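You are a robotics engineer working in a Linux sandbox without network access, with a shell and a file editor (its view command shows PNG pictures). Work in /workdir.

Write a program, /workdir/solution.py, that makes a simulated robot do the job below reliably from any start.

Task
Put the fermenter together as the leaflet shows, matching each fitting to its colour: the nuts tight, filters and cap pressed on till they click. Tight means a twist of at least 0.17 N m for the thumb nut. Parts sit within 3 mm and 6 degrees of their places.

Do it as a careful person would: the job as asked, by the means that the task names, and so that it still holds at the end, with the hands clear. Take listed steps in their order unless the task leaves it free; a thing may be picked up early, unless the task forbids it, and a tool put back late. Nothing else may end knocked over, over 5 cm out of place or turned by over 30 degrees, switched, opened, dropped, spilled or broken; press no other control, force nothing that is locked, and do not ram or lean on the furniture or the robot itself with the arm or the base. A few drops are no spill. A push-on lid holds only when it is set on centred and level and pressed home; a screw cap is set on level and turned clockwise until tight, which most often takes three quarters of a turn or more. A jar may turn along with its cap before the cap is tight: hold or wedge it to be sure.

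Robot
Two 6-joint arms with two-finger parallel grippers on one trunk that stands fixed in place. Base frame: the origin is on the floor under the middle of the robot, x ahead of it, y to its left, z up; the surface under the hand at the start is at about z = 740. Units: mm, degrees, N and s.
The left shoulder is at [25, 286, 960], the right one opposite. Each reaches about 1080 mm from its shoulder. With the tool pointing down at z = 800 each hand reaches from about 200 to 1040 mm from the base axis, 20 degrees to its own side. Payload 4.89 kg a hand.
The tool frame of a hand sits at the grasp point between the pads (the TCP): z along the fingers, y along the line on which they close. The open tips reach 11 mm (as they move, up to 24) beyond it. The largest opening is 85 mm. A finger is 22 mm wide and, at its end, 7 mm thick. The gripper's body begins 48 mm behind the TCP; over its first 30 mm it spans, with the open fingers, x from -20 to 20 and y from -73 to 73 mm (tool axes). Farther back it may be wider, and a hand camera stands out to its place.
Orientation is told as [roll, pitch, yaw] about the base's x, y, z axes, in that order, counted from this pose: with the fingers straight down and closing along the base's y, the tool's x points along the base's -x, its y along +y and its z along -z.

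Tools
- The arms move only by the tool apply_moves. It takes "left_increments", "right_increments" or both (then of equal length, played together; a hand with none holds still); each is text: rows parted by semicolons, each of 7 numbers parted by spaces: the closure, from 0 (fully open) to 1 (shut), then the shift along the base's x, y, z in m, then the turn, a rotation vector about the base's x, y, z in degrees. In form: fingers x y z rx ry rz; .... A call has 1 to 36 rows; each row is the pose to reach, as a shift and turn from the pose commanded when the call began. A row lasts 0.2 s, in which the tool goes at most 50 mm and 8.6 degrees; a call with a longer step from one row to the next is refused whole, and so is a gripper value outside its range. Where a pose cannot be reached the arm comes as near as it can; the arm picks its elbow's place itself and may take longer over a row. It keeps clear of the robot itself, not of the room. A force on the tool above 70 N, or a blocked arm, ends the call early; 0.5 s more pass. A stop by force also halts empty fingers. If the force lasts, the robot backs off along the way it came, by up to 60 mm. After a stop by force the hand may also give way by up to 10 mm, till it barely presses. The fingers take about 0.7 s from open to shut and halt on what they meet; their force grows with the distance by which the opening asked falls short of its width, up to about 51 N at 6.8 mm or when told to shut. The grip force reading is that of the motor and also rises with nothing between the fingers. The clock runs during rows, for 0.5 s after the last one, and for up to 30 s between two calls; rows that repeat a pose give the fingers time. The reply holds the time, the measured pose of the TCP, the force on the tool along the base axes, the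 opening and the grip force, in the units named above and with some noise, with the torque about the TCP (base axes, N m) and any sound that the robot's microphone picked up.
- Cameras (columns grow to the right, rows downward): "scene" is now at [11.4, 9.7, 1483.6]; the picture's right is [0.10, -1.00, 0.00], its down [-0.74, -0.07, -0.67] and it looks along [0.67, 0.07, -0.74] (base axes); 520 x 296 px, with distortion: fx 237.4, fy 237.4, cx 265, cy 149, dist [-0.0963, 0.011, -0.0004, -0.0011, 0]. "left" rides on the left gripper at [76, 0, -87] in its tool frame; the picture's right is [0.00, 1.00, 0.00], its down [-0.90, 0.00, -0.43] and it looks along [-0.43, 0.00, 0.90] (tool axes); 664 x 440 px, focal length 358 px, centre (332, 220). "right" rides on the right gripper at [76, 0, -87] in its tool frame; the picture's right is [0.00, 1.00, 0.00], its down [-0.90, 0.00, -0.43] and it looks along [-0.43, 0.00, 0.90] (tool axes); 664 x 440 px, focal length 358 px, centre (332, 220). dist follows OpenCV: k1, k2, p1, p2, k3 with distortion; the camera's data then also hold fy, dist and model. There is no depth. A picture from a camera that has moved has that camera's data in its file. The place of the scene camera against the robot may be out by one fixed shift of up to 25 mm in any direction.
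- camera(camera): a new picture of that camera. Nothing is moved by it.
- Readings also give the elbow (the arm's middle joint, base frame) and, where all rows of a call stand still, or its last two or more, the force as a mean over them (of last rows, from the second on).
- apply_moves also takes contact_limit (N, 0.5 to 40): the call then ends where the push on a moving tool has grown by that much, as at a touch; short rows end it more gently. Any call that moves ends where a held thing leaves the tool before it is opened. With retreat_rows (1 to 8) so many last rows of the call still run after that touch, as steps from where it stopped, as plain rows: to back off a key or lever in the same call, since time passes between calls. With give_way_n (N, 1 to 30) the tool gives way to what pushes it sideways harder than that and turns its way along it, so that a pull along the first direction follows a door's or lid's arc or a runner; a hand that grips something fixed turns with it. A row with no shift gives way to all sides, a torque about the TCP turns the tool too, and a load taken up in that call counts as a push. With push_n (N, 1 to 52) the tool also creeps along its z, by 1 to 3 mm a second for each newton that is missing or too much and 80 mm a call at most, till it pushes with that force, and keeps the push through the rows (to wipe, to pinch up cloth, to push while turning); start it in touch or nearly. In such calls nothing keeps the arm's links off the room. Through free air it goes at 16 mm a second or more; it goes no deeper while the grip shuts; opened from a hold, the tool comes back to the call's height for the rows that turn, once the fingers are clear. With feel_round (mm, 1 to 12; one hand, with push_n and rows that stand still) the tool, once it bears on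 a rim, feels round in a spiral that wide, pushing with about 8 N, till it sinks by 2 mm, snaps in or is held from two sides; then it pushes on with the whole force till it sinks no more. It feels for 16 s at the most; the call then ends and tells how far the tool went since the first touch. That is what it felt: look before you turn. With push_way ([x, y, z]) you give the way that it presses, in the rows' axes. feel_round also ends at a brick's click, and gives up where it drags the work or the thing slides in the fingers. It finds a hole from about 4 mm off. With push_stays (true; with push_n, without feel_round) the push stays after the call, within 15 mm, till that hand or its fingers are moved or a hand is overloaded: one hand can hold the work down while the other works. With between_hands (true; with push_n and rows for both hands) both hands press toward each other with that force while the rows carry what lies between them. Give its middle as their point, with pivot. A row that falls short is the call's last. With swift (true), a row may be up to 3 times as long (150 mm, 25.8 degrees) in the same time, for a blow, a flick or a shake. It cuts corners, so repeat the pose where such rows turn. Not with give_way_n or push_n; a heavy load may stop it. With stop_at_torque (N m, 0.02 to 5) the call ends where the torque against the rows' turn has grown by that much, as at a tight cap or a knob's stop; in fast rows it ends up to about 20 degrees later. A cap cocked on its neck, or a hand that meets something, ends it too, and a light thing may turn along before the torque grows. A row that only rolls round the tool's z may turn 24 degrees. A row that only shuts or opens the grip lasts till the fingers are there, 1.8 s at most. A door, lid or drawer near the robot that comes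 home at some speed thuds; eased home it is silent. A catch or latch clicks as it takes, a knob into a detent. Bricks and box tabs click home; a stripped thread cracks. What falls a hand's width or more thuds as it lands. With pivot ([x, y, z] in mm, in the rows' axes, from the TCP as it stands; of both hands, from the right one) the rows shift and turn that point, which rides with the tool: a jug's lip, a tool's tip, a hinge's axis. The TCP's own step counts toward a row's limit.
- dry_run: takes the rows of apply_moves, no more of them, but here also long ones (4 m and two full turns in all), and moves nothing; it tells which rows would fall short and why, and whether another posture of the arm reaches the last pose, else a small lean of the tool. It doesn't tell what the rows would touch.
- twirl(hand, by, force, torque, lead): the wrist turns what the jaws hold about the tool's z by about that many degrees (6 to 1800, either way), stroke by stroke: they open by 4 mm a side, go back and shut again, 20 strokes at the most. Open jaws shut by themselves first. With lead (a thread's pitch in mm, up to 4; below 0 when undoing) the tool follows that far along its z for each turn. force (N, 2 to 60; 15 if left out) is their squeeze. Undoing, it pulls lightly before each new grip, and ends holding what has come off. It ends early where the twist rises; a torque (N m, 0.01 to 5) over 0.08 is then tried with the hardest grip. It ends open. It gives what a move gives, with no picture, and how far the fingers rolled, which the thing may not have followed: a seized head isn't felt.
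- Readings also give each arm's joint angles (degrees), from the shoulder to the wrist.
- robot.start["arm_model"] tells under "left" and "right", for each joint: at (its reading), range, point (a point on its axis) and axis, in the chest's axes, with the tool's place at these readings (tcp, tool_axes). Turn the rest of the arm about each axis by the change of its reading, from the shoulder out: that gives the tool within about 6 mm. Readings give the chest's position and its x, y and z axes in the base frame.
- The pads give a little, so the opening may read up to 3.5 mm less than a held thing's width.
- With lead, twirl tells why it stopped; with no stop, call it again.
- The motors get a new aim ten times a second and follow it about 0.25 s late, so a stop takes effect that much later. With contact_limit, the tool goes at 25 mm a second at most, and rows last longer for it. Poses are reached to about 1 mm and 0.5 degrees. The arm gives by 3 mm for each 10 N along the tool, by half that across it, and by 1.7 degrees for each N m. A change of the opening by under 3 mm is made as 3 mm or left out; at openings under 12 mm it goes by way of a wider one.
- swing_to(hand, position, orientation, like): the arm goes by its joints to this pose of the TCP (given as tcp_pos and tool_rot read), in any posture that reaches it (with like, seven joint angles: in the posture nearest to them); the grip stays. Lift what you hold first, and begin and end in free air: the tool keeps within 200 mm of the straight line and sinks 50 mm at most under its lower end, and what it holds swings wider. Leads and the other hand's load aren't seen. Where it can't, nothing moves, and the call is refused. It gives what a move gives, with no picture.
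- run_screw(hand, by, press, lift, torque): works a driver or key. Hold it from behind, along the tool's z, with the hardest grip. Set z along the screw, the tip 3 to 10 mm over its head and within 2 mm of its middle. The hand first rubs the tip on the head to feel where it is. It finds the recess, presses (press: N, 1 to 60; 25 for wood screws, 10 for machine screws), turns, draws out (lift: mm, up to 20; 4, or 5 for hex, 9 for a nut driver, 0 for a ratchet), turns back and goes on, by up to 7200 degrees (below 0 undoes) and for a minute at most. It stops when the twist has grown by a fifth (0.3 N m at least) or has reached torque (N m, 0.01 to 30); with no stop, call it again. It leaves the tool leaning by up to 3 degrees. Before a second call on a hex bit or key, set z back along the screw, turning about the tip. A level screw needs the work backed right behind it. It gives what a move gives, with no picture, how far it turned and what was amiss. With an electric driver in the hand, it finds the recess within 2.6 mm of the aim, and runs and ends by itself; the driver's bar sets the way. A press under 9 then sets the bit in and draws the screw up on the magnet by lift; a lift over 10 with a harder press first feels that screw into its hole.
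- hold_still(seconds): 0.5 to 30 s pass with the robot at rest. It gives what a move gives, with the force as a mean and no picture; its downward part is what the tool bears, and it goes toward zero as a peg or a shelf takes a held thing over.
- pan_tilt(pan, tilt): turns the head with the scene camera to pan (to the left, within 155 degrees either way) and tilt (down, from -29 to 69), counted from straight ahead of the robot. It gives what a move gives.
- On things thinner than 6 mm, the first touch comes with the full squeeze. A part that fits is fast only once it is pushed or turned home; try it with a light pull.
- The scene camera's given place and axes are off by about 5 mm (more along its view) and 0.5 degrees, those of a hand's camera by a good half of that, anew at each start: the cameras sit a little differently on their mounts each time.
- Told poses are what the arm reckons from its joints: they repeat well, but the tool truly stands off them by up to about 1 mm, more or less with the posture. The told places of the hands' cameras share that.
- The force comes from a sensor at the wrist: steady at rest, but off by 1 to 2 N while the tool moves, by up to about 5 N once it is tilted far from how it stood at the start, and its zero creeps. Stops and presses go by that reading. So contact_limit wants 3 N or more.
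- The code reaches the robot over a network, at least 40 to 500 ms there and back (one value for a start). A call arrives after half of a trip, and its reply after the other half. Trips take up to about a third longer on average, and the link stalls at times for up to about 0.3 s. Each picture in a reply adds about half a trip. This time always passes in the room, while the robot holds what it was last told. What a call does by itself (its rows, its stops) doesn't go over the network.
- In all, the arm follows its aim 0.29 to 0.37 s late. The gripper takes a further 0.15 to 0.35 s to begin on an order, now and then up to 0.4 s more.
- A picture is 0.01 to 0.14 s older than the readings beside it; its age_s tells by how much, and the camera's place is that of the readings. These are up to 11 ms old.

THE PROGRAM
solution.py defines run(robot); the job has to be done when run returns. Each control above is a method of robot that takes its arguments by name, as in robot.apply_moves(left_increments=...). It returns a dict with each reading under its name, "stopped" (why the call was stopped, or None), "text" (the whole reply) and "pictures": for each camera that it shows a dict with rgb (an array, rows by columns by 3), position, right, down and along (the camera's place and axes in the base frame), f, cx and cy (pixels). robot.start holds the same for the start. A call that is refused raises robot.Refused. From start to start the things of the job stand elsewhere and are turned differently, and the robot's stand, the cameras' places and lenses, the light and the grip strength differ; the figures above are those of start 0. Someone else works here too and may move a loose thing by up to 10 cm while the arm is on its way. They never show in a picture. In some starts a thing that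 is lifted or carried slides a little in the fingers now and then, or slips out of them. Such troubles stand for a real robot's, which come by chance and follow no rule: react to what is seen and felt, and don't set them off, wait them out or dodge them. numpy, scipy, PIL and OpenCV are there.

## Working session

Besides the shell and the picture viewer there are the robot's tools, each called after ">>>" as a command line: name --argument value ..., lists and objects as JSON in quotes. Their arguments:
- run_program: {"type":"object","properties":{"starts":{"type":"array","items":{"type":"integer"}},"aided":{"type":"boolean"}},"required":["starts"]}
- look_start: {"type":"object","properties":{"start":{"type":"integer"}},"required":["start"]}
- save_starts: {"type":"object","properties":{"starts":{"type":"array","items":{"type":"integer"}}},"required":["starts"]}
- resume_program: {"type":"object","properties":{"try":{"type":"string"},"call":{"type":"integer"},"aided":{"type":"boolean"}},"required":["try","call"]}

Start 0 reads:
time_s: 0.0
left_tcp_pos: [538.2, 156.5, 1114.3]
left_tool_rot: [0.0, -0.1, 0.0]
left_contact_force: [0.0, 0.0, 0.0]
left_ft_torque: [0.0, 0.0, 0.0]
left_finger_gap: 85.3
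left_gripper_force: 0.1
left_joint angles: [14.6, 5.1, 0.0, 88.8, 94.0, 90.0, 14.6]
left_elbow: [95.0, 404.0, 1383.0]
right_tcp_pos: [686.6, -263.9, 1043.6]
right_tool_rot: [0.0, 0.1, 0.0]
right_contact_force: [0.0, 0.0, 0.0]
right_ft_torque: [0.0, 0.0, 0.0]
right_finger_gap: 85.3
right_gripper_force: 0.1
right_joint angles: [2.0, 20.2, 0.0, 80.5, 100.7, 90.0, 2.0]
right_elbow: [205.9, -408.1, 1359.0]
chest position: [-0.0, 0.0, 959.9]
chest axes: [[1.0, 0.0, 0.0], [0.0, 1.0, 0.0], [0.0, 0.0, 1.0]]
head pan, tilt: [5.7, 48.0]
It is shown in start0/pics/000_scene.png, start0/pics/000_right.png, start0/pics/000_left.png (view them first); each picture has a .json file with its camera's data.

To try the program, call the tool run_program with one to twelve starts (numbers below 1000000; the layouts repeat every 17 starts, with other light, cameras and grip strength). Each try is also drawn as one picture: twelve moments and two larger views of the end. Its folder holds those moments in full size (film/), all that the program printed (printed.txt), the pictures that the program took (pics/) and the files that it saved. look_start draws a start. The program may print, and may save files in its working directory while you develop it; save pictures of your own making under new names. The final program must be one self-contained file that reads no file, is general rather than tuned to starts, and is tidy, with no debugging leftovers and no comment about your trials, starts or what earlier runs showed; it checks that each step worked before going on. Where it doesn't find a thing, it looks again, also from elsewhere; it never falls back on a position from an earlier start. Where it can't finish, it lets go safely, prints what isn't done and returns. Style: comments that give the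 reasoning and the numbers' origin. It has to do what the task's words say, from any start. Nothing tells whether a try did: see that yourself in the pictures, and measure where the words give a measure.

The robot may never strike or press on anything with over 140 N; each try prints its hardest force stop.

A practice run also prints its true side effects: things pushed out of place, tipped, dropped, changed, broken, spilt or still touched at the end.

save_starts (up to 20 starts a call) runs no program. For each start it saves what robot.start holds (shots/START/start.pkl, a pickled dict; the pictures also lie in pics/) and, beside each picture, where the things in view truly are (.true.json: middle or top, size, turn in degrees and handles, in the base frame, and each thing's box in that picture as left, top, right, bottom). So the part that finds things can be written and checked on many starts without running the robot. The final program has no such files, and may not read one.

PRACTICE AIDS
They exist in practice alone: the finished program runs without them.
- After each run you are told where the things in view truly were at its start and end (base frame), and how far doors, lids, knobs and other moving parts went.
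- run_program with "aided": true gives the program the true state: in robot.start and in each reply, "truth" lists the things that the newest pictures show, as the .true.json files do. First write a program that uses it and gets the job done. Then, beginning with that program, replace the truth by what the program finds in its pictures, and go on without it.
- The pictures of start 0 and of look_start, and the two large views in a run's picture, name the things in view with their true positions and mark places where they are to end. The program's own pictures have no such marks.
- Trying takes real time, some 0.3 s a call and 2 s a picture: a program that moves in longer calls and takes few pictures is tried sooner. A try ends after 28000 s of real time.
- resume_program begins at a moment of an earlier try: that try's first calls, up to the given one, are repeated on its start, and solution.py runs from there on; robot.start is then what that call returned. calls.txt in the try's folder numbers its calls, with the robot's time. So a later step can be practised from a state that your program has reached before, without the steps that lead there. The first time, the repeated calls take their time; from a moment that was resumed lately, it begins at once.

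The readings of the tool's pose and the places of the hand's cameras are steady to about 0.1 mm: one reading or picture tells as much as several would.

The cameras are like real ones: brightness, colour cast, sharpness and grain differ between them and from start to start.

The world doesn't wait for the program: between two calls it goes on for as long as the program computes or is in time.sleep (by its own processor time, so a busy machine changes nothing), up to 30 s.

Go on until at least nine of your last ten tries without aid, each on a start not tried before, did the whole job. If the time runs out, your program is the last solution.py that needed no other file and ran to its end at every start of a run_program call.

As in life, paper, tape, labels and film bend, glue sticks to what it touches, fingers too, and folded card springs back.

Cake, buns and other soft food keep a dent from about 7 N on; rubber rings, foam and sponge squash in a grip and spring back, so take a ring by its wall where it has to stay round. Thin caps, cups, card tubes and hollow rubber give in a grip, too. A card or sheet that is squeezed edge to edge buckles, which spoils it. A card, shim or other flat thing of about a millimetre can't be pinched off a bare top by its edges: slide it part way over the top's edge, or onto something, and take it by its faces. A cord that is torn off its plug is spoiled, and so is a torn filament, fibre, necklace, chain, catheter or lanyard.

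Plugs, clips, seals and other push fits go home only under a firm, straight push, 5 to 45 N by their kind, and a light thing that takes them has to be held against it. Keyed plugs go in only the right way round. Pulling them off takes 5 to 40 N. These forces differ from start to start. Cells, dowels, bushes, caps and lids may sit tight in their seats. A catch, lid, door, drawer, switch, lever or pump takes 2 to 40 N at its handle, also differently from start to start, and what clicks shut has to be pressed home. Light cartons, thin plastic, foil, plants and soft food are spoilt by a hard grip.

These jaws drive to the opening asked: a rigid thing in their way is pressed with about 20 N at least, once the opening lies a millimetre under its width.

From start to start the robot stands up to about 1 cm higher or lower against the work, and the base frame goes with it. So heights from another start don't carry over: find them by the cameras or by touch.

```bash
cd /workdir; ls -laR . | head -50; cat start0/pics/*.json; nproc; python3 -c "import cv2, scipy, numpy; print(cv2.__version__, scipy.__version__, numpy.__version__)"
```

```text
.:
total 16
drwxr-xr-x  4 agent agent 4096 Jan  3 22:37 .
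drwxr-xr-x 22 root  root  4096 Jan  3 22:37 ..
drwxr-xr-x  2 agent agent 4096 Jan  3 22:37 pics
drwxr-xr-x  3 agent agent 4096 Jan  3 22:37 start0

./pics:
total 8
drwxr-xr-x 2 agent agent 4096 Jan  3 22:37 .
drwxr-xr-x 4 agent agent 4096 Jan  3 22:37 ..

./start0:
total 12
drwxr-xr-x 3 agent agent 4096 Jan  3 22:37 .
drwxr-xr-x 4 agent agent 4096 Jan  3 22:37 ..
drwxr-xr-x 2 agent agent 4096 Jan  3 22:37 pics

./start0/pics:
total 1008
drwxr-xr-x 2 agent agent   4096 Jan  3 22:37 .
drwxr-xr-x 3 agent agent   4096 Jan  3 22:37 ..
-rw-r--r-- 1 agent agent    194 Jan  1  1970 000_left.json
-rw-r--r-- 1 agent agent 381303 Jan  1  1970 000_left.png
-rw-r--r-- 1 agent agent    192 Jan  1  1970 000_right.json
-rw-r--r-- 1 agent agent 388709 Jan  1  1970 000_right.png
-rw-r--r-- 1 agent agent    272 Jan  1  1970 000_scene.json
-rw-r--r-- 1 agent agent 234089 Jan  1  1970 000_scene.png
{"position": [461.8, 156.9, 1201.2], "right": [0.0006, 1.0, 0.0002], "down": [0.9017, -0.0006, 0.4325], "along": [0.4325, -0.0002, -0.9017], "f": 357.5, "cx": 332.0, "cy": 220.0, "age_s": 0.047}{"position": [610.1, -263.6, 1128.5], "right": [0.0001, 1.0, -0.0002], "down": [0.9024, 0.0, 0.4307], "along": [0.4307, -0.0002, -0.9024], "f": 357.5, "cx": 332.0, "cy": 220.0, "age_s": 0.021}{"position": [11.4, 9.7, 1483.6], "right": [0.0988, -0.9951, 0.0], "down": [-0.7399, -0.0735, -0.6687], "along": [0.6654, 0.0661, -0.7436], "f": 237.4, "cx": 265.0, "cy": 149.0, "fy": 237.4, "dist": [-0.0963, 0.011, -0.0004, -0.0011, 0], "model": "radial", "age_s": 0.015}2
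4.12.0 1.16.1 2.3.5
```

View /workdir/start0/pics/000_scene.png

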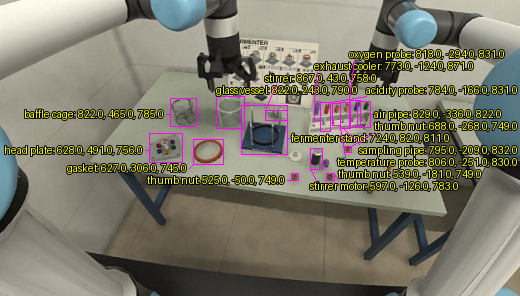

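View /workdir/start0/pics/000_right.png

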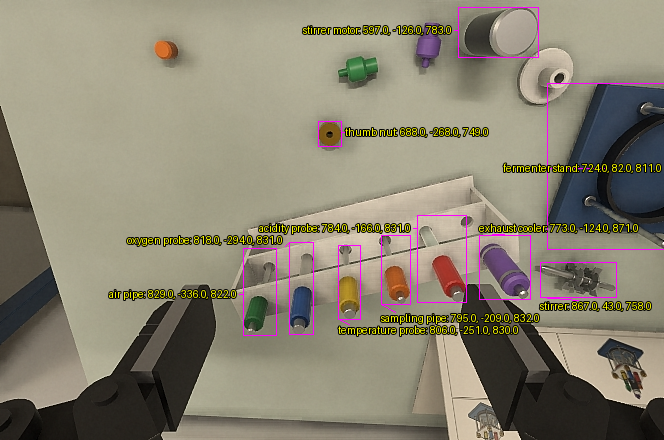

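View /workdir/start0/pics/000_left.png

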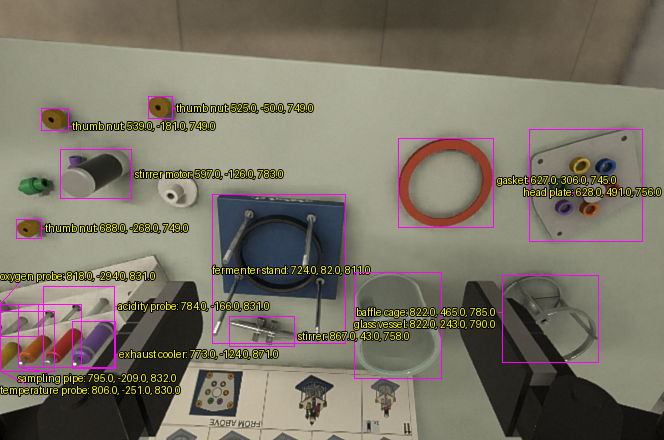

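>>> save_starts --starts '[0,1,2,3,4,5,6,7,8,9,10,11,12,13,14,15,16]'

```text
shots/0: start.pkl, pics/000_scene.true.json, pics/000_right.true.json, pics/000_left.true.json
shots/1: start.pkl, pics/000_scene.true.json, pics/000_right.true.json, pics/000_left.true.json
shots/2: start.pkl, pics/000_scene.true.json, pics/000_right.true.json, pics/000_left.true.json
shots/3: start.pkl, pics/000_scene.true.json, pics/000_right.true.json, pics/000_left.true.json
shots/4: start.pkl, pics/000_scene.true.json, pics/000_right.true.json, pics/000_left.true.json
shots/5: start.pkl, pics/000_scene.true.json, pics/000_right.true.json, pics/000_left.true.json
shots/6: start.pkl, pics/000_scene.true.json, pics/000_right.true.json, pics/000_left.true.json
shots/7: start.pkl, pics/000_scene.true.json, pics/000_right.true.json, pics/000_left.true.json
shots/8: start.pkl, pics/000_scene.true.json, pics/000_right.true.json, pics/000_left.true.json
shots/9: start.pkl, pics/000_scene.true.json, pics/000_right.true.json, pics/000_left.true.json
shots/10: start.pkl, pics/000_scene.true.json, pics/000_right.true.json, pics/000_left.true.json
shots/11: start.pkl, pics/000_scene.true.json, pics/000_right.true.json, pics/000_left.true.json
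shots/12: start.pkl, pics/000_scene.true.json, pics/000_right.true.json, pics/000_left.true.json
shots/13: start.pkl, pics/000_scene.true.json, pics/000_right.true.json, pics/000_left.true.json
shots/14: start.pkl, pics/000_scene.true.json, pics/000_right.true.json, pics/000_left.true.json
shots/15: start.pkl, pics/000_scene.true.json, pics/000_right.true.json, pics/000_left.true.json
shots/16: start.pkl, pics/000_scene.true.json, pics/000_right.true.json, pics/000_left.true.json
```

>>> look_start --start 1

```text
time_s: 0.0
left_tcp_pos: [668.3, 302.1, 1076.6]
left_tool_rot: [0.0, 0.0, 0.0]
left_contact_force: [0.0, 0.0, 0.0]
left_ft_torque: [0.0, 0.0, 0.0]
left_finger_gap: 85.0
left_gripper_force: 0.1
left_joint angles: [-1.5, 15.9, 0.0, 81.5, 97.4, 90.0, -1.5]
left_elbow: [176.1, 416.1, 1368.8]
right_tcp_pos: [568.9, -225.0, 1082.1]
right_tool_rot: [0.0, 0.1, -0.1]
right_contact_force: [0.0, 0.0, 0.0]
right_ft_torque: [0.0, 0.0, 0.0]
right_finger_gap: 85.0
right_gripper_force: 0.1
right_joint angles: [6.7, 5.5, 0.0, 93.1, 98.6, 90.0, 6.8]
right_elbow: [99.9, -408.0, 1383.2]
chest position: [0.0, -0.1, 959.9]
chest axes: [[1.0, -0.0002, 0.0], [0.0002, 1.0, 0.0], [0.0, 0.0, 1.0]]
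head pan, tilt: [1.2, 47.4]
pictures: runs/002_start1/pics/000_scene.png, runs/002_start1/pics/000_right.png, runs/002_start1/pics/000_left.png
```

```bash
cd /workdir; ls shots/0/pics; cat shots/0/pics/000_scene.true.json; echo; cat shots/0/pics/000_right.true.json; echo; python3 -c "
import pickle
d=pickle.load(open('shots/0/start.pkl','rb'))
for k,v in d.items():
    if k=='pictures':
        for c,p in v.items(): print(c,{a:(b if a!='rgb' else (b.shape,b.dtype)) for a,b in p.items()})
    else: print(repr(k),v)
"
```

```text
000_left.json
000_left.png
000_left.true.json
000_right.json
000_right.png
000_right.true.json
000_scene.json
000_scene.png
000_scene.true.json
{"time_s": 0.0, "things": [{"name": "fermenter stand", "centre": [724.0, 82.0, 811.0], "size": [170.0, 156.0, 142.0], "yaw": -94.0, "tilt": 0, "foot_top_z": [740.0, 883.0], "box": [241, 105, 287, 154]}, {"name": "glass vessel", "centre": [822.0, 243.0, 790.0], "size": [114.0, 114.0, 100.0], "yaw": -9.0, "tilt": 0, "foot_top_z": [740.0, 840.0], "box": [216, 96, 244, 128]}, {"name": "baffle cage", "centre": [822.0, 465.0, 785.0], "size": [98.0, 98.0, 90.0], "yaw": -174.0, "tilt": 0, "foot_top_z": [740.0, 830.0], "box": [170, 98, 196, 126]}, {"name": "stirrer", "centre": [867.0, 43.0, 758.0], "size": [40.0, 35.0, 106.0], "yaw": -18.0, "tilt": 90, "foot_top_z": [740.0, 776.0], "box": [265, 110, 287, 120]}, {"name": "gasket", "centre": [627.0, 306.0, 745.0], "size": [122.0, 122.0, 10.0], "yaw": -16.0, "tilt": 0, "foot_top_z": [740.0, 750.0], "box": [193, 139, 223, 164]}, {"name": "head plate", "centre": [628.0, 491.0, 756.0], "size": [140.0, 133.0, 32.0], "yaw": -153.0, "tilt": 0, "foot_top_z": [740.0, 772.0], "box": [149, 133, 182, 162]}, {"name": "exhaust cooler", "centre": [773.0, -124.0, 871.0], "size":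 [20.0, 20.0, 90.0], "yaw": -75.0, "tilt": 0, "foot_top_z": [826.0, 916.0], "box": [314, 101, 320, 120]}, {"name": "acidity probe", "centre": [784.0, -166.0, 831.0], "size": [18.0, 18.0, 145.0], "yaw": -75.0, "tilt": 0, "foot_top_z": [758.0, 903.0], "box": [320, 102, 330, 131]}, {"name": "sampling pipe", "centre": [795.0, -209.0, 832.0], "size": [18.0, 18.0, 124.0], "yaw": -75.0, "tilt": 0, "foot_top_z": [770.0, 894.0], "box": [332, 103, 340, 125]}, {"name": "temperature probe", "centre": [806.0, -251.0, 830.0], "size": [18.0, 18.0, 135.0], "yaw": -75.0, "tilt": 0, "foot_top_z": [762.0, 897.0], "box": [340, 102, 350, 128]}, {"name": "oxygen probe", "centre": [818.0, -294.0, 831.0], "size": [18.0, 18.0, 145.0], "yaw": -75.0, "tilt": 0, "foot_top_z": [758.0, 903.0], "box": [349, 100, 360, 127]}, {"name": "air pipe", "centre": [829.0, -336.0, 822.0], "size": [18.0, 18.0, 144.0], "yaw": -75.0, "tilt": 0, "foot_top_z": [750.0, 894.0], "box": [357, 101, 370, 127]}, {"name": "stirrer motor", "centre": [597.0, -126.0, 783.0], "size": [34.0, 34.0, 86.0], "yaw": -173.0, "tilt": 0, "foot_top_z": [740.0, 826.0], "box": [310, 148, 322, 169]}, {"name": "thumb nut", "centre": [525.0, -50.0, 749.0], "size": [24.0, 24.0, 18.0], "yaw": 64.0, "tilt": 0, "foot_top_z": [740.0, 758.0], "box": [291, 173, 298, 180]}, {"name": "thumb nut", "centre": [539.0, -181.0, 749.0], "size": [24.0, 24.0, 18.0], "yaw": -165.0, "tilt": 0, "foot_top_z": [740.0, 758.0], "box": [326, 173, 334, 180]}, {"name": "thumb nut", "centre": [688.0, -268.0, 749.0], "size": [24.0, 24.0, 18.0], "yaw": 60.0, "tilt": 0, "foot_top_z": [740.0, 758.0], "box": [344, 146, 351, 152]}]}
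{"time_s": 0.0, "things": [{"name": "fermenter stand", "centre": [724.0, 82.0, 811.0], "size": [170.0, 156.0, 142.0], "yaw": -94.0, "tilt": 0, "foot_top_z": [740.0, 883.0], "box": [547, 83, 664, 249]}, {"name": "glass vessel", "centre": [822.0, 243.0, 790.0], "size": [114.0, 114.0, 100.0], "yaw": -9.0, "tilt": 0, "foot_top_z": [740.0, 840.0]}, {"name": "baffle cage", "centre": [822.0, 465.0, 785.0], "size": [98.0, 98.0, 90.0], "yaw": -174.0, "tilt": 0, "foot_top_z": [740.0, 830.0]}, {"name": "stirrer", "centre": [867.0, 43.0, 758.0], "size": [40.0, 35.0, 106.0], "yaw": -18.0, "tilt": 90, "foot_top_z": [740.0, 776.0], "box": [540, 262, 616, 297]}, {"name": "gasket", "centre": [627.0, 306.0, 745.0], "size": [122.0, 122.0, 10.0], "yaw": -16.0, "tilt": 0, "foot_top_z": [740.0, 750.0]}, {"name": "head plate", "centre": [628.0, 491.0, 756.0], "size": [140.0, 133.0, 32.0], "yaw": -153.0, "tilt": 0, "foot_top_z": [740.0, 772.0]}, {"name": "exhaust cooler", "centre": [773.0, -124.0, 871.0], "size": [20.0, 20.0, 90.0], "yaw": -75.0, "tilt": 0, "foot_top_z": [826.0, 916.0], "box": [479, 235, 530, 299]}, {"name": "acidity probe", "centre": [784.0, -166.0, 831.0], "size": [18.0, 18.0, 145.0], "yaw": -75.0, "tilt": 0, "foot_top_z": [758.0, 903.0], "box": [417, 215, 466, 302]}, {"name": "sampling pipe", "centre": [795.0, -209.0, 832.0], "size": [18.0, 18.0, 124.0], "yaw": -75.0, "tilt": 0, "foot_top_z": [770.0, 894.0], "box": [381, 235, 410, 304]}, {"name": "temperature probe", "centre": [806.0, -251.0, 830.0], "size": [18.0, 18.0, 135.0], "yaw": -75.0, "tilt": 0, "foot_top_z": [762.0, 897.0], "box": [338, 245, 360, 319]}, {"name": "oxygen probe", "centre": [818.0, -294.0, 831.0], "size": [18.0, 18.0, 145.0], "yaw": -75.0, "tilt": 0, "foot_top_z": [758.0, 903.0], "box": [289, 242, 313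, 334]}, {"name": "air pipe", "centre": [829.0, -336.0, 822.0], "size": [18.0, 18.0, 144.0], "yaw": -75.0, "tilt": 0, "foot_top_z": [750.0, 894.0], "box": [243, 248, 276, 335]}, {"name": "stirrer motor", "centre": [597.0, -126.0, 783.0], "size": [34.0, 34.0, 86.0], "yaw": -173.0, "tilt": 0, "foot_top_z": [740.0, 826.0], "box": [458, 7, 538, 57]}, {"name": "thumb nut", "centre": [525.0, -50.0, 749.0], "size": [24.0, 24.0, 18.0], "yaw": 64.0, "tilt": 0, "foot_top_z": [740.0, 758.0]}, {"name": "thumb nut", "centre": [539.0, -181.0, 749.0], "size": [24.0, 24.0, 18.0], "yaw": -165.0, "tilt": 0, "foot_top_z": [740.0, 758.0]}, {"name": "thumb nut", "centre": [688.0, -268.0, 749.0], "size": [24.0, 24.0, 18.0], "yaw": 60.0, "tilt": 0, "foot_top_z": [740.0, 758.0], "box": [318, 121, 341, 146]}]}
'stopped' None
'text' time_s: 0.0
left_tcp_pos: [538.2, 156.5, 1114.3]
left_tool_rot: [0.0, -0.1, 0.0]
left_contact_force: [0.0, 0.0, 0.0]
left_ft_torque: [0.0, 0.0, 0.0]
left_finger_gap: 85.3
left_gripper_force: 0.1
left_joint angles: [14.6, 5.1, 0.0, 88.8, 94.0, 90.0, 14.6]
left_elbow: [95.0, 404.0, 1383.0]
right_tcp_pos: [686.6, -263.9, 1043.6]
right_tool_rot: [0.0, 0.1, 0.0]
right_contact_force: [0.0, 0.0, 0.0]
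right_ft_torque: [0.0, 0.0, 0.0]
right_finger_gap: 85.3
right_gripper_force: 0.1
right_joint angles: [2.0, 20.2, 0.0, 80.5, 100.7, 90.0, 2.0]
right_elbow: [205.9, -408.1, 1359.0]
chest position: [-0.0, 0.0, 959.9]
chest axes: [[1.0, 0.0, 0.0], [0.0, 1.0, 0.0], [0.0, 0.0, 1.0]]
head pan, tilt: [5.7, 48.0]
'time_s' 0.0
'left_tcp_pos' [538.2, 156.5, 1114.3]
'left_tool_rot' [0.0, -0.1, 0.0]
'left_contact_force' [0.0, 0.0, 0.0]
'left_ft_torque' [0.0, 0.0, 0.0]
'left_finger_gap' 85.3
'left_gripper_force' 0.1
'left_joint angles' [14.6, 5.1, 0.0, 88.8, 94.0, 90.0, 14.6]
'left_elbow' [95.0, 404.0, 1383.0]
'right_tcp_pos' [686.6, -263.9, 1043.6]
'right_tool_rot' [0.0, 0.1, 0.0]
'right_contact_force' [0.0, 0.0, 0.0]
'right_ft_torque' [0.0, 0.0, 0.0]
'right_finger_gap' 85.3
'right_gripper_force' 0.1
'right_joint angles' [2.0, 20.2, 0.0, 80.5, 100.7, 90.0, 2.0]
'right_elbow' [205.9, -408.1, 1359.0]
'chest position' [-0.0, 0.0, 959.9]
'chest axes' [[1.0, 0.0, 0.0], [0.0, 1.0, 0.0], [0.0, 0.0, 1.0]]
'head pan, tilt' [5.7, 48.0]
scene {'position': array([  11.4,    9.7, 1483.6]), 'right': array([ 0.0988, -0.9951,  0.    ]), 'down': array([-0.7399, -0.0735, -0.6687]), 'along': array([ 0.6654,  0.0661, -0.7436]), 'f': 237.4, 'cx': 265.0, 'cy': 149.0, 'fy': 237.4, 'dist': array([-0.0963,  0.011 , -0.0004, -0.0011,  0.    ]), 'model': 'radial', 'age_s': 0.015, 'rgb': ((296, 520, 3), dtype('uint8'))}
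right {'position': array([ 610.1, -263.6, 1128.5]), 'right': array([ 1.e-04,  1.e+00, -2.e-04]), 'down': array([0.9024, 0.    , 0.4307]), 'along': array([ 4.307e-01, -2.000e-04, -9.024e-01]), 'f': 357.5, 'cx': 332.0, 'cy': 220.0, 'age_s': 0.021, 'rgb': ((440, 664, 3), dtype('uint8'))}
left {'position': array([ 461.8,  156.9, 1201.2]), 'right': array([6.e-04, 1.e+00, 2.e-04]), 'down': array([ 9.017e-01, -6.000e-04,  4.325e-01]), 'along': array([ 4.325e-01, -2.000e-04, -9.017e-01]), 'f': 357.5, 'cx': 332.0, 'cy': 220.0, 'age_s': 0.047, 'rgb': ((440, 664, 3), dtype('uint8'))}
'arm_model' {'left': {'at': [14.63, 5.11, 0.0, 88.84, 94.01, 89.99, 14.62], 'range': [[-170.0, 170.0], [-95.0, 112.0], [0.0, 0.0], [2.0, 164.0], [-66.0, 273.0], [-170.0, 170.0], [-175.0, 175.0]], 'point': [[60.0, 420.0, 0.0], [25.1, 286.5, 0.0], [25.1, 286.5, 0.0], [94.9, 403.7, 423.3], [473.3, 304.9, 396.3], [441.2, 182.0, 396.3], [538.0, 156.7, 296.4]], 'axis': [[0.0, 0.0, -1.0], [0.2526, 0.9676, 0.0], [0.0, 0.0, 0.0], [0.2526, 0.9676, 0.0], [-0.2526, -0.9676, 0.0], [0.9676, -0.2526, 0.001], [-0.0009, 0.0004, 1.0]], 'slides': [False, False, False, False, False, False, False], 'tcp': [538.2, 156.6, 154.3], 'tool_axes': [[-1.0, 0.0002, -0.0009], [0.0002, 1.0, -0.0004], [0.0009, -0.0004, -1.0]]}, 'right': {'at': [2.02, 20.2, 0.0, 80.55, 100.68, 90.02, 2.0], 'range': [[-170.0, 170.0], [-95.0, 112.0], [0.0, 0.0], [2.0, 164.0], [-66.0, 273.0], [-170.0, 170.0], [-175.0, 175.0]], 'point': [[60.0, -420.0, 0.0], [55.1, -282.1, 0.0], [55.1, -282.1, 0.0], [206.4, -407.8, 398.9], [591.3, -394.2, 325.8], [586.8, -267.3, 325.8], [686.6, -263.8, 225.7]], 'axis': [[0.0, 0.0, 1.0], [-0.0353, 0.9994, 0.0], [0.0, 0.0, 0.0], [-0.0353, 0.9994, 0.0], [0.0353, -0.9994, 0.0], [-0.9994, -0.0353, 0.0011], [-0.0011, -0.0003, -1.0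]], 'slides': [False, False, False, False, False, False, False], 'tcp': [686.5, -263.8, 83.6], 'tool_axes': [[-1.0, -0.0004, 0.0011], [-0.0004, 1.0, -0.0003], [-0.0011, -0.0003, -1.0]]}}
```

View /workdir/runs/002_start1/pics/000_scene.png

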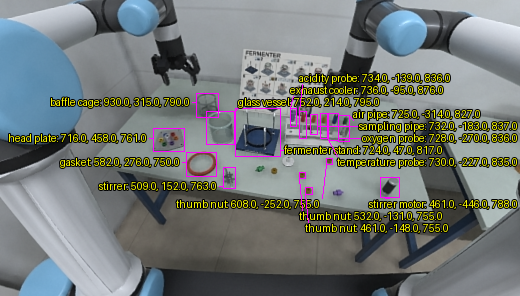

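```bash
cd /workdir; mkdir -p dev v; cat > dev/mont.py <<'E'
import pickle,cv2,numpy as np,json
ims=[]
for s in range(17):
    d=pickle.load(open(f'shots/{s}/start.pkl','rb'))
    im=d['pictures']['scene']['rgb'][20:240,90:450,::-1].copy()
    im=cv2.resize(im,None,fx=1.8,fy=1.8,interpolation=cv2.INTER_CUBIC)
    cv2.putText(im,str(s),(5,25),0,1,(0,255,255),2)
    ims.append(im)
ims.append(ims[0]*0)
for k in range(2):
    cv2.imwrite(f'v/m{k}.png',np.vstack([np.hstack(ims[k*9+i*3:k*9+i*3+3]) for i in range(3)]))
import collections
T=collections.defaultdict(list)
for s in range(17):
    seen=set()
    for c in ['scene','left','right']:
      for t in json.load(open(f'shots/{s}/pics/000_{c}.true.json'))['things']:
        k=(t['name'],tuple(t['centre']))
        if k in seen: continue
        seen.add(k)
        T[t['name']].append((s,t))
for n,l in T.items():
    print(n,len(l),set(tuple(t['size']) for s,t in l), set(k for s,t in l for k in t))
    if n in ('fermenter stand','stirrer','head plate','baffle cage','exhaust cooler','air pipe','glass vessel'):
      print('  ',[(s,[int(x) for x in t['centre']],int(t['yaw'])) for s,t in l])
    else:
      c=np.array([t['centre'] for s,t in l]);print('  ',c.min(0),c.max(0))
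E
python3 dev/mont.py
```

```text
fermenter stand 17 {(170.0, 156.0, 142.0)} {'tilt', 'name', 'size', 'foot_top_z', 'yaw', 'box', 'centre'}
   [(0, [724, 82, 811], -94), (1, [724, 47, 817], -101), (2, [703, 208, 817], -81), (3, [680, 185, 807], -86), (4, [745, 257, 807], -76), (5, [612, 140, 810], -85), (6, [468, 130, 810], -86), (7, [831, -63, 802], 77), (8, [742, 232, 814], -79), (9, [684, 406, 809], -68), (10, [865, 50, 806], 19), (11, [672, 367, 816], 27), (12, [617, 190, 808], -87), (13, [779, 124, 803], 4), (14, [648, -48, 820], -99), (15, [684, -83, 818], -106), (16, [764, 230, 810], 14)]
glass vessel 17 {(114.0, 114.0, 100.0)} {'tilt', 'name', 'size', 'foot_top_z', 'yaw', 'box', 'centre'}
   [(0, [822, 243, 790], -9), (1, [752, 214, 795], -102), (2, [723, 392, 796], 17), (3, [702, 382, 786], -150), (4, [808, 452, 786], -74), (5, [683, 325, 788], -78), (6, [542, 312, 789], 13), (7, [879, 165, 781], -77), (8, [823, 440, 792], -171), (9, [667, 597, 788], -78), (10, [862, 252, 785], 82), (11, [641, 577, 795], -89), (12, [615, 376, 787], -179), (13, [780, 381, 782], 25), (14, [861, 55, 799], -101), (15, [769, 98, 797], -92), (16, [748, 435, 789], 130)]
baffle cage 17 {(98.0, 98.0, 90.0)} {'tilt', 'name', 'size', 'foot_top_z', 'yaw', 'box', 'centre'}
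   [(0, [822, 465, 785], -174), (1, [930, 315, 790], -6), (2, [723, 548, 791], 122), (3, [822, 558, 781], -48), (4, [746, 582, 781], -109), (5, [673, 472, 783], -19), (6, [697, 419, 784], -73), (7, [1007, 362, 776], 110), (8, [885, 660, 787], 58), (9, [656, 820, 783], -10), (10, [919, 405, 780], -76), (11, [580, 745, 790], 116), (12, [674, 593, 782], 82), (13, [782, 539, 777], -11), (14, [963, 300, 794], -56), (15, [850, 310, 792], 154), (16, [726, 623, 784], -69)]
stirrer 17 {(40.0, 35.0, 106.0)} {'tilt', 'name', 'size', 'foot_top_z', 'yaw', 'box', 'centre'}
   [(0, [867, 43, 758], -18), (1, [509, 152, 763], 113), (2, [433, 255, 764], -136), (3, [452, 247, 753], 98), (4, [607, 88, 754], 112), (5, [447, -324, 756], 113), (6, [426, -130, 756], 0), (7, [681, 184, 748], -159), (8, [728, -240, 760], -47), (9, [651, 217, 756], 29), (10, [712, 289, 753], -167), (11, [548, -36, 763], 159), (12, [501, -155, 755], -27), (13, [553, 25, 750], 29), (14, [585, 120, 767], 55), (15, [496, -189, 765], -4), (16, [573, 265, 757], -179)]
gasket 17 {(122.0, 122.0, 10.0)} {'tilt', 'name', 'size', 'foot_top_z', 'yaw', 'box', 'centre'}
   [360.   2. 736.] [706. 545. 754.]
head plate 17 {(140.0, 133.0, 32.0)} {'tilt', 'name', 'size', 'foot_top_z', 'yaw', 'box', 'centre'}
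   [(0, [628, 491, 756], -153), (1, [716, 458, 761], 103), (2, [541, 646, 762], 120), (3, [517, 513, 752], 3), (4, [542, 563, 752], -95), (5, [513, 421, 754], -72), (6, [375, 514, 755], -141), (7, [738, 387, 747], -8), (8, [623, 614, 758], 129), (9, [408, 769, 754], 127), (10, [736, 452, 751], -72), (11, [399, 731, 761], 38), (12, [496, 634, 753], 60), (13, [580, 639, 748], 98), (14, [750, 410, 765], -2), (15, [589, 250, 763], 126), (16, [513, 634, 755], 33)]
exhaust cooler 17 {(20.0, 20.0, 90.0)} {'tilt', 'name', 'size', 'foot_top_z', 'yaw', 'box', 'centre'}
   [(0, [773, -124, 871], -75), (1, [736, -95, 876], -93), (2, [693, 0, 877], -75), (3, [778, 47, 867], -88), (4, [866, 63, 867], -89), (5, [704, -53, 869], -90), (6, [545, -72, 870], -87), (7, [817, -211, 862], -97), (8, [871, 55, 873], -83), (9, [738, 225, 869], -78), (10, [898, -117, 866], -83), (11, [722, 188, 876], -81), (12, [764, 5, 868], -88), (13, [758, -18, 863], -83), (14, [824, -183, 880], -95), (15, [716, -230, 878], -104), (16, [811, 79, 870], -79)]
acidity probe 17 {(18.0, 18.0, 145.0)} {'tilt', 'name', 'size', 'foot_top_z', 'yaw', 'box', 'centre'}
   [ 548. -273.  821.] [904. 182. 839.]
sampling pipe 17 {(18.0, 18.0, 124.0)} {'tilt', 'name', 'size', 'foot_top_z', 'yaw', 'box', 'centre'}
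   [ 550. -315.  823.] [909. 139. 841.]
temperature probe 17 {(18.0, 18.0, 135.0)} {'tilt', 'name', 'size', 'foot_top_z', 'yaw', 'box', 'centre'}
   [ 553. -358.  820.] [915.  96. 838.]
oxygen probe 17 {(18.0, 18.0, 145.0)} {'tilt', 'name', 'size', 'foot_top_z', 'yaw', 'box', 'centre'}
   [ 556. -401.  821.] [920.  53. 839.]
air pipe 17 {(18.0, 18.0, 144.0)} {'tilt', 'name', 'size', 'foot_top_z', 'yaw', 'box', 'centre'}
   [(0, [829, -336, 822], -75), (1, [725, -314, 827], -93), (2, [750, -213, 828], -75), (3, [787, -173, 818], -88), (4, [870, -157, 818], -89), (5, [706, -273, 820], -90), (6, [558, -291, 821], -87), (7, [792, -430, 813], -97), (8, [897, -163, 824], -83), (9, [784, 10, 820], -78), (10, [926, -336, 817], -83), (11, [758, -30, 827], -81), (12, [772, -215, 819], -88), (13, [785, -236, 814], -83), (14, [803, -402, 831], -95), (15, [664, -444, 829], -104), (16, [852, -137, 821], -79)]
stirrer motor 17 {(34.0, 34.0, 86.0)} {'tilt', 'name', 'size', 'foot_top_z', 'yaw', 'box', 'centre'}
   [ 362. -550.  774.] [910. 240. 792.]
thumb nut 51 {(24.0, 24.0, 18.0)} {'tilt', 'name', 'size', 'foot_top_z', 'yaw', 'box', 'centre'}
   [ 318. -368.  740.] [877. 297. 758.]
```

View /workdir/v/m0.png

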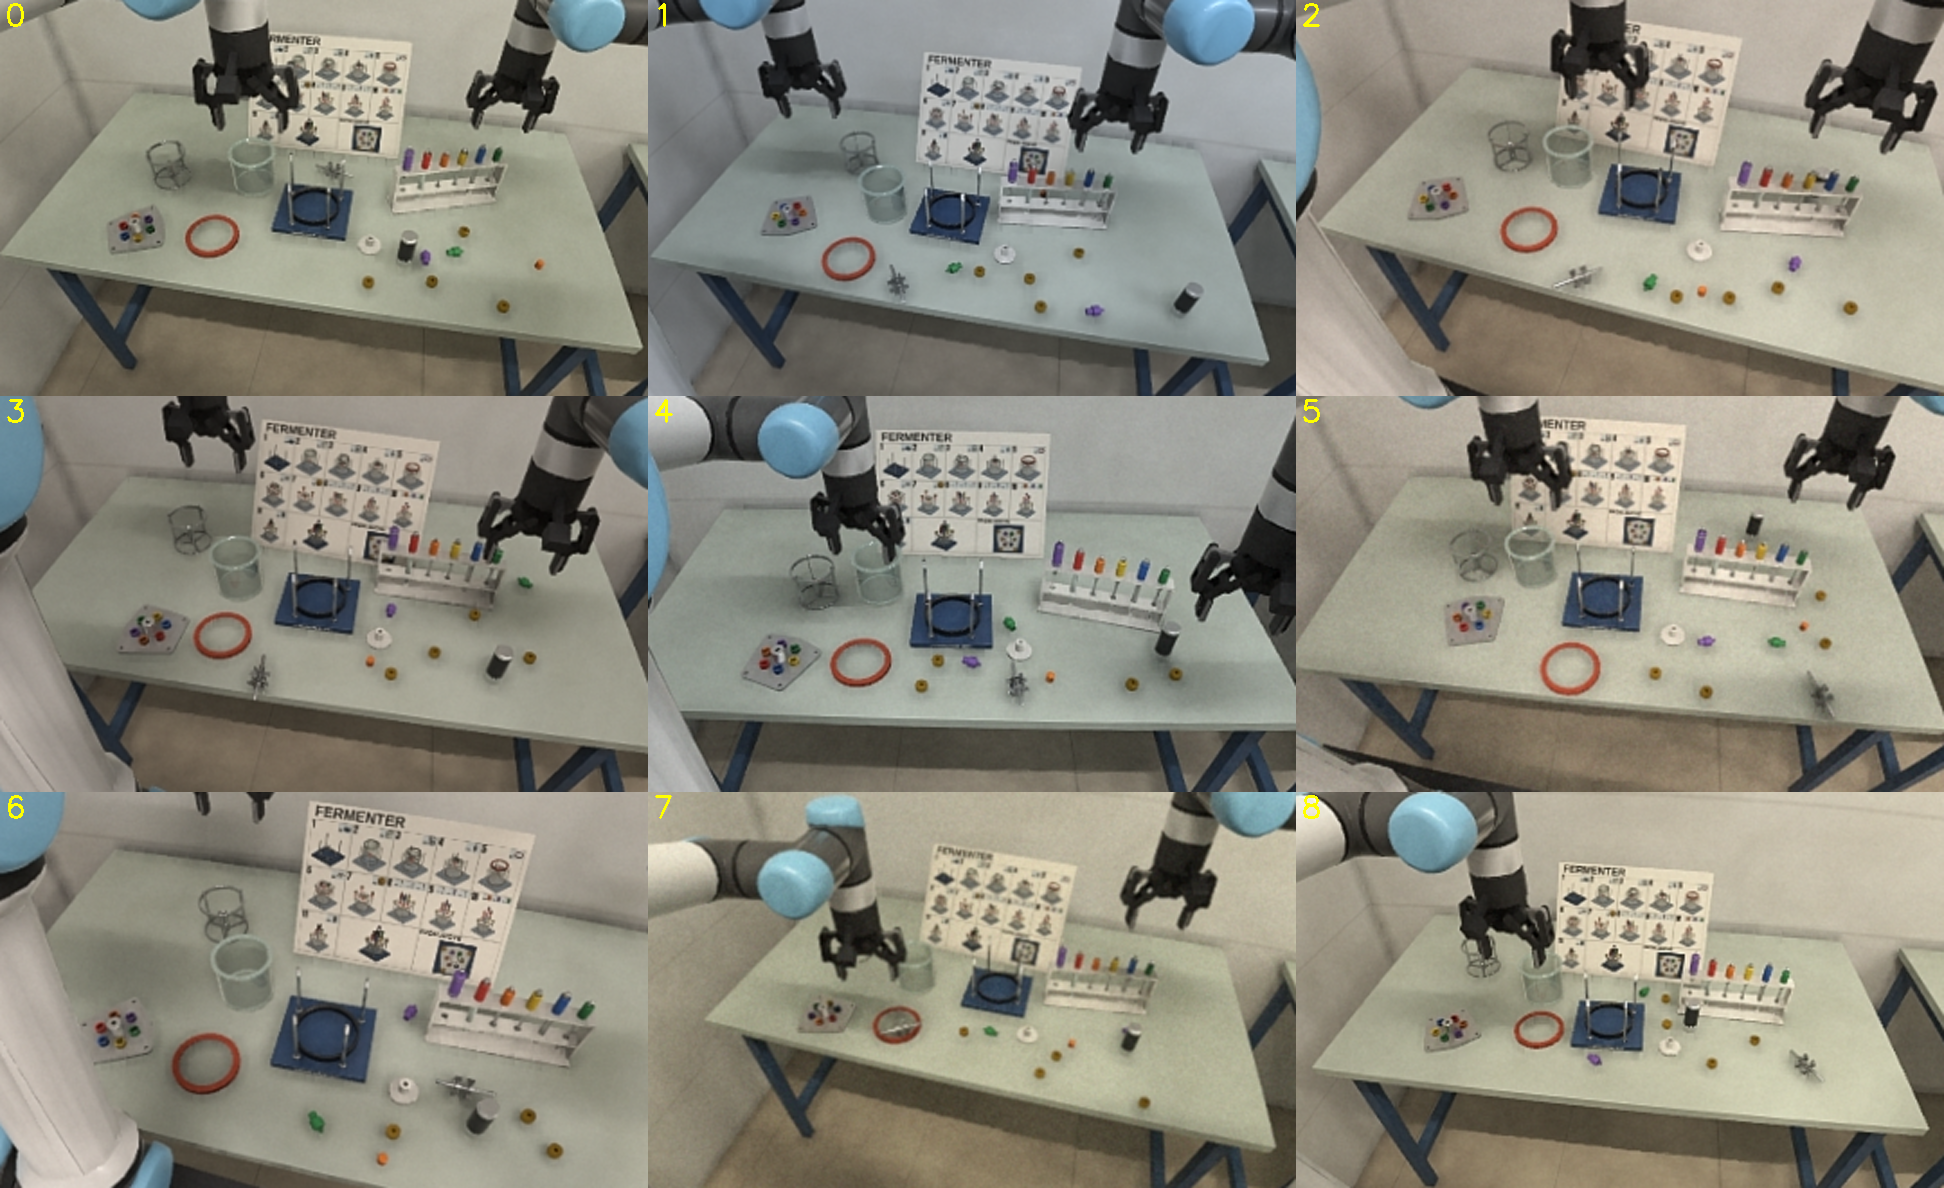

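View /workdir/v/m1.png

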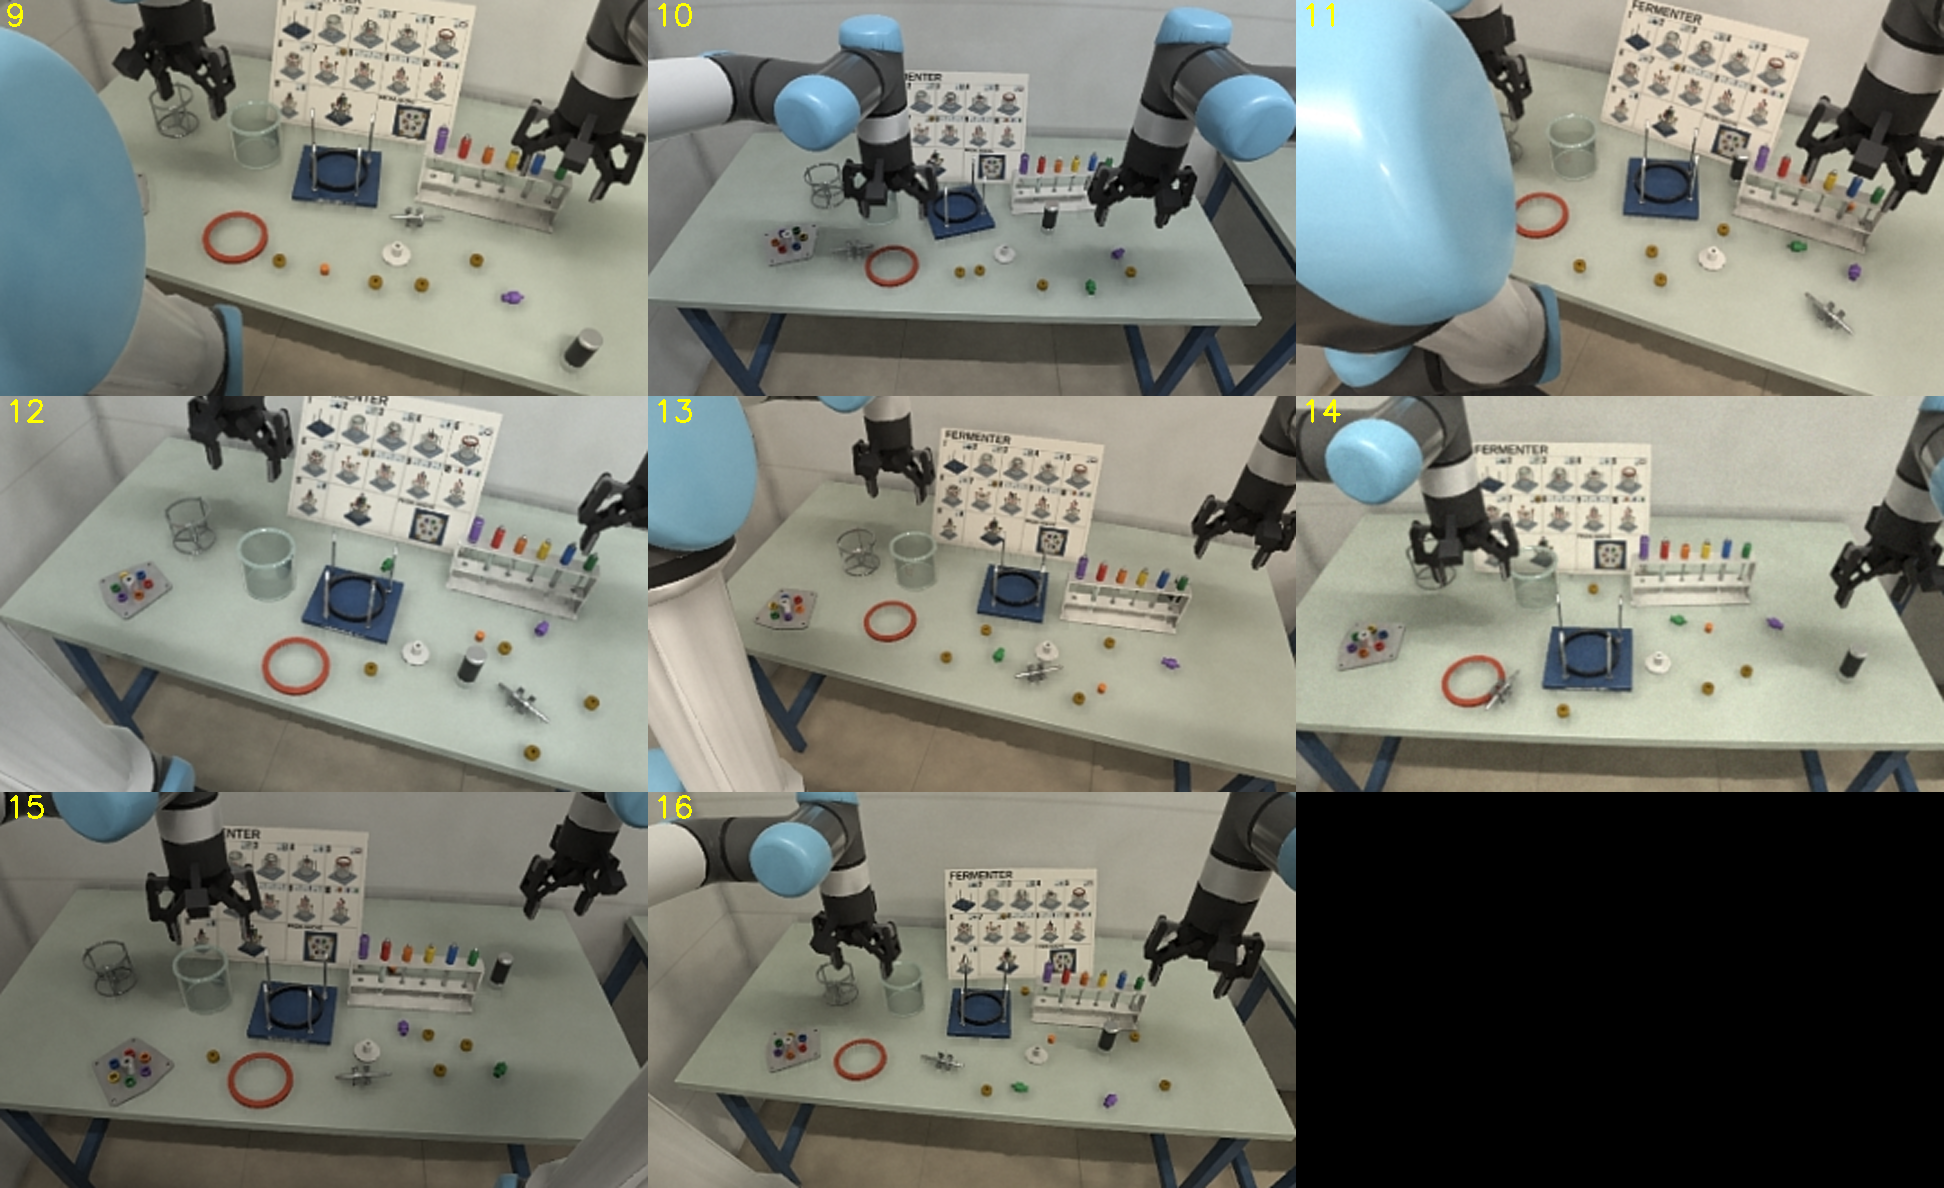

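```bash
cd /workdir; cat > dev/geo.py <<'E'
import numpy as np, cv2, json, pickle
def ray(p,u,v):
    K=np.array([[p['f'],0,p['cx']],[0,p.get('fy',p['f']),p['cy']],[0,0,1.]])
    d=np.array(p.get('dist',np.zeros(5)),float)
    x,y=cv2.undistortPoints(np.array([[[u,v]]],float),K,d)[0,0]
    r=x*np.array(p['right'])+y*np.array(p['down'])+np.array(p['along'])
    return r/np.linalg.norm(r)
def onz(p,u,v,z):
    r=ray(p,u,v);c=np.array(p['position']);return c+r*(z-c[2])/r[2]
E
cd dev; python3 -c "
from geo import *
d=pickle.load(open('../shots/0/start.pkl','rb'))
p=d['pictures']['scene']
a=onz(p,226,100,740);b=onz(p,311,108,740);print(a,b)
for z in (900,950,1000,1050): print(onz(p,318,43,z))
l=d['pictures']['left']
print(onz(l,187,358,740),onz(l,414,372,740))
print('holder',onz(l,177,191,745))
r=d['pictures']['right']
print('cap',onz(r,166,48,750),'green',onz(r,358,69,750),'purple',onz(r,428,46,750))
"
```

```text
[998.45077558 311.91715462 740.        ] [ 975.45338957 -127.01121966  740.        ]
[1380.72569846 -161.44692465  900.        ]
[1263.408555   -146.78389135  950.        ]
[1146.09141154 -132.12085806 1000.        ]
[1028.77426808 -117.45782476 1050.        ]
[951.55418177 -97.93333537 740.        ] [986.13158524 303.98949411 740.        ]
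holder [636.65778496 -54.29462702 745.        ]
cap [ 608.90325337 -422.0702854   750.        ] green [ 627.39734774 -238.28343842  750.        ] purple [ 607.21271282 -172.27261469  750.        ]
```

```bash
cd /workdir; cat > dev/base0.py <<'E'
import numpy as np, cv2, pickle
from scipy.spatial.transform import Rotation as Rot
R0=np.diag([-1.,1,-1])
def rpy(r,p,y): return Rot.from_euler('xyz',[r,p,y],degrees=True).as_matrix()@R0
class Arm:
    def __init__(s,robot,name):
        s.robot=robot;s.name=name;s.read(robot.start);s.p=s.mp.copy();s.R=s.mR.copy();s.c=0.0
    def read(s,r):
        s.last=r;n=s.name
        s.mp=np.array(r[n+'_tcp_pos'],float);s.mR=rpy(*r[n+'_tool_rot']);s.F=np.array(r[n+'_contact_force']);s.gap=r[n+'_finger_gap']
    def rows(s,p,R,c,step=40,turn=8):
        d=np.array(p)-s.p;w=Rot.from_matrix(R@s.R.T).as_rotvec(degrees=True)
        n=int(max(1,np.ceil(np.linalg.norm(d)/step),np.ceil(np.linalg.norm(w)/turn)))
        return [[c,*(d*k/n/1000),*(w*k/n)] for k in range(1,n+1)]
    def go(s,p=None,R=None,c=None,step=40,hold=0,show=False,**kw):
        p=s.p if p is None else np.array(p,float);R=s.R if R is None else R;c=s.c if c is None else c
        rows=s.rows(p,R,c,step);rows+=[rows[-1]]*hold
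        r=s.robot.apply_moves(**{s.name+'_increments':';'.join(' '.join('%.5f'%x for x in row) for row in rows)},**kw)
        s.read(r);s.p=p;s.R=R;s.c=c
        print(s.name,'t',r['time_s'],'want',p.round(1),'err',(s.mp-p).round(1),Rot.from_matrix(s.mR@R.T).as_rotvec(degrees=True).round(1),'F',s.F,'gap',s.gap,r['stopped'])
        if show: print(r['text'],list(r.keys()),list(r['pictures']))
        if r['stopped']: s.p=s.mp.copy();s.R=s.mR.copy()
        return r
    def cam(s,target,dist,R):
        al=R@np.array([-0.4314,0,0.9022]);c=np.array(target)-al*dist
        s.go(c-R@np.array([76,0,-87.]),R)
        return s.robot.camera(camera=s.name)
E
cat dev/base0.py - > solution.py <<'E'
def run(robot):
    L=Arm(robot,'left');Rr=Arm(robot,'right')
    Rr.go([600,-450,1100],show=True)
    R=rpy(0,-45,-5)
    r=L.cam([1010,100,885],330,R)
    print(r['text'],r.keys(), r.get('truth'))
    for z,x in ((975,1030),(890,1008),(800,985)):
        for y in (-30,100,230):
            L.cam([x+(y-100)*0.085,y,z],175 if z>850 else 200,rpy(0,-50 if z>950 else -40 if z>850 else -15,-5))
    L.go([700,300,1100],rpy(0,0,0))
E
```

```text
(no output)
```

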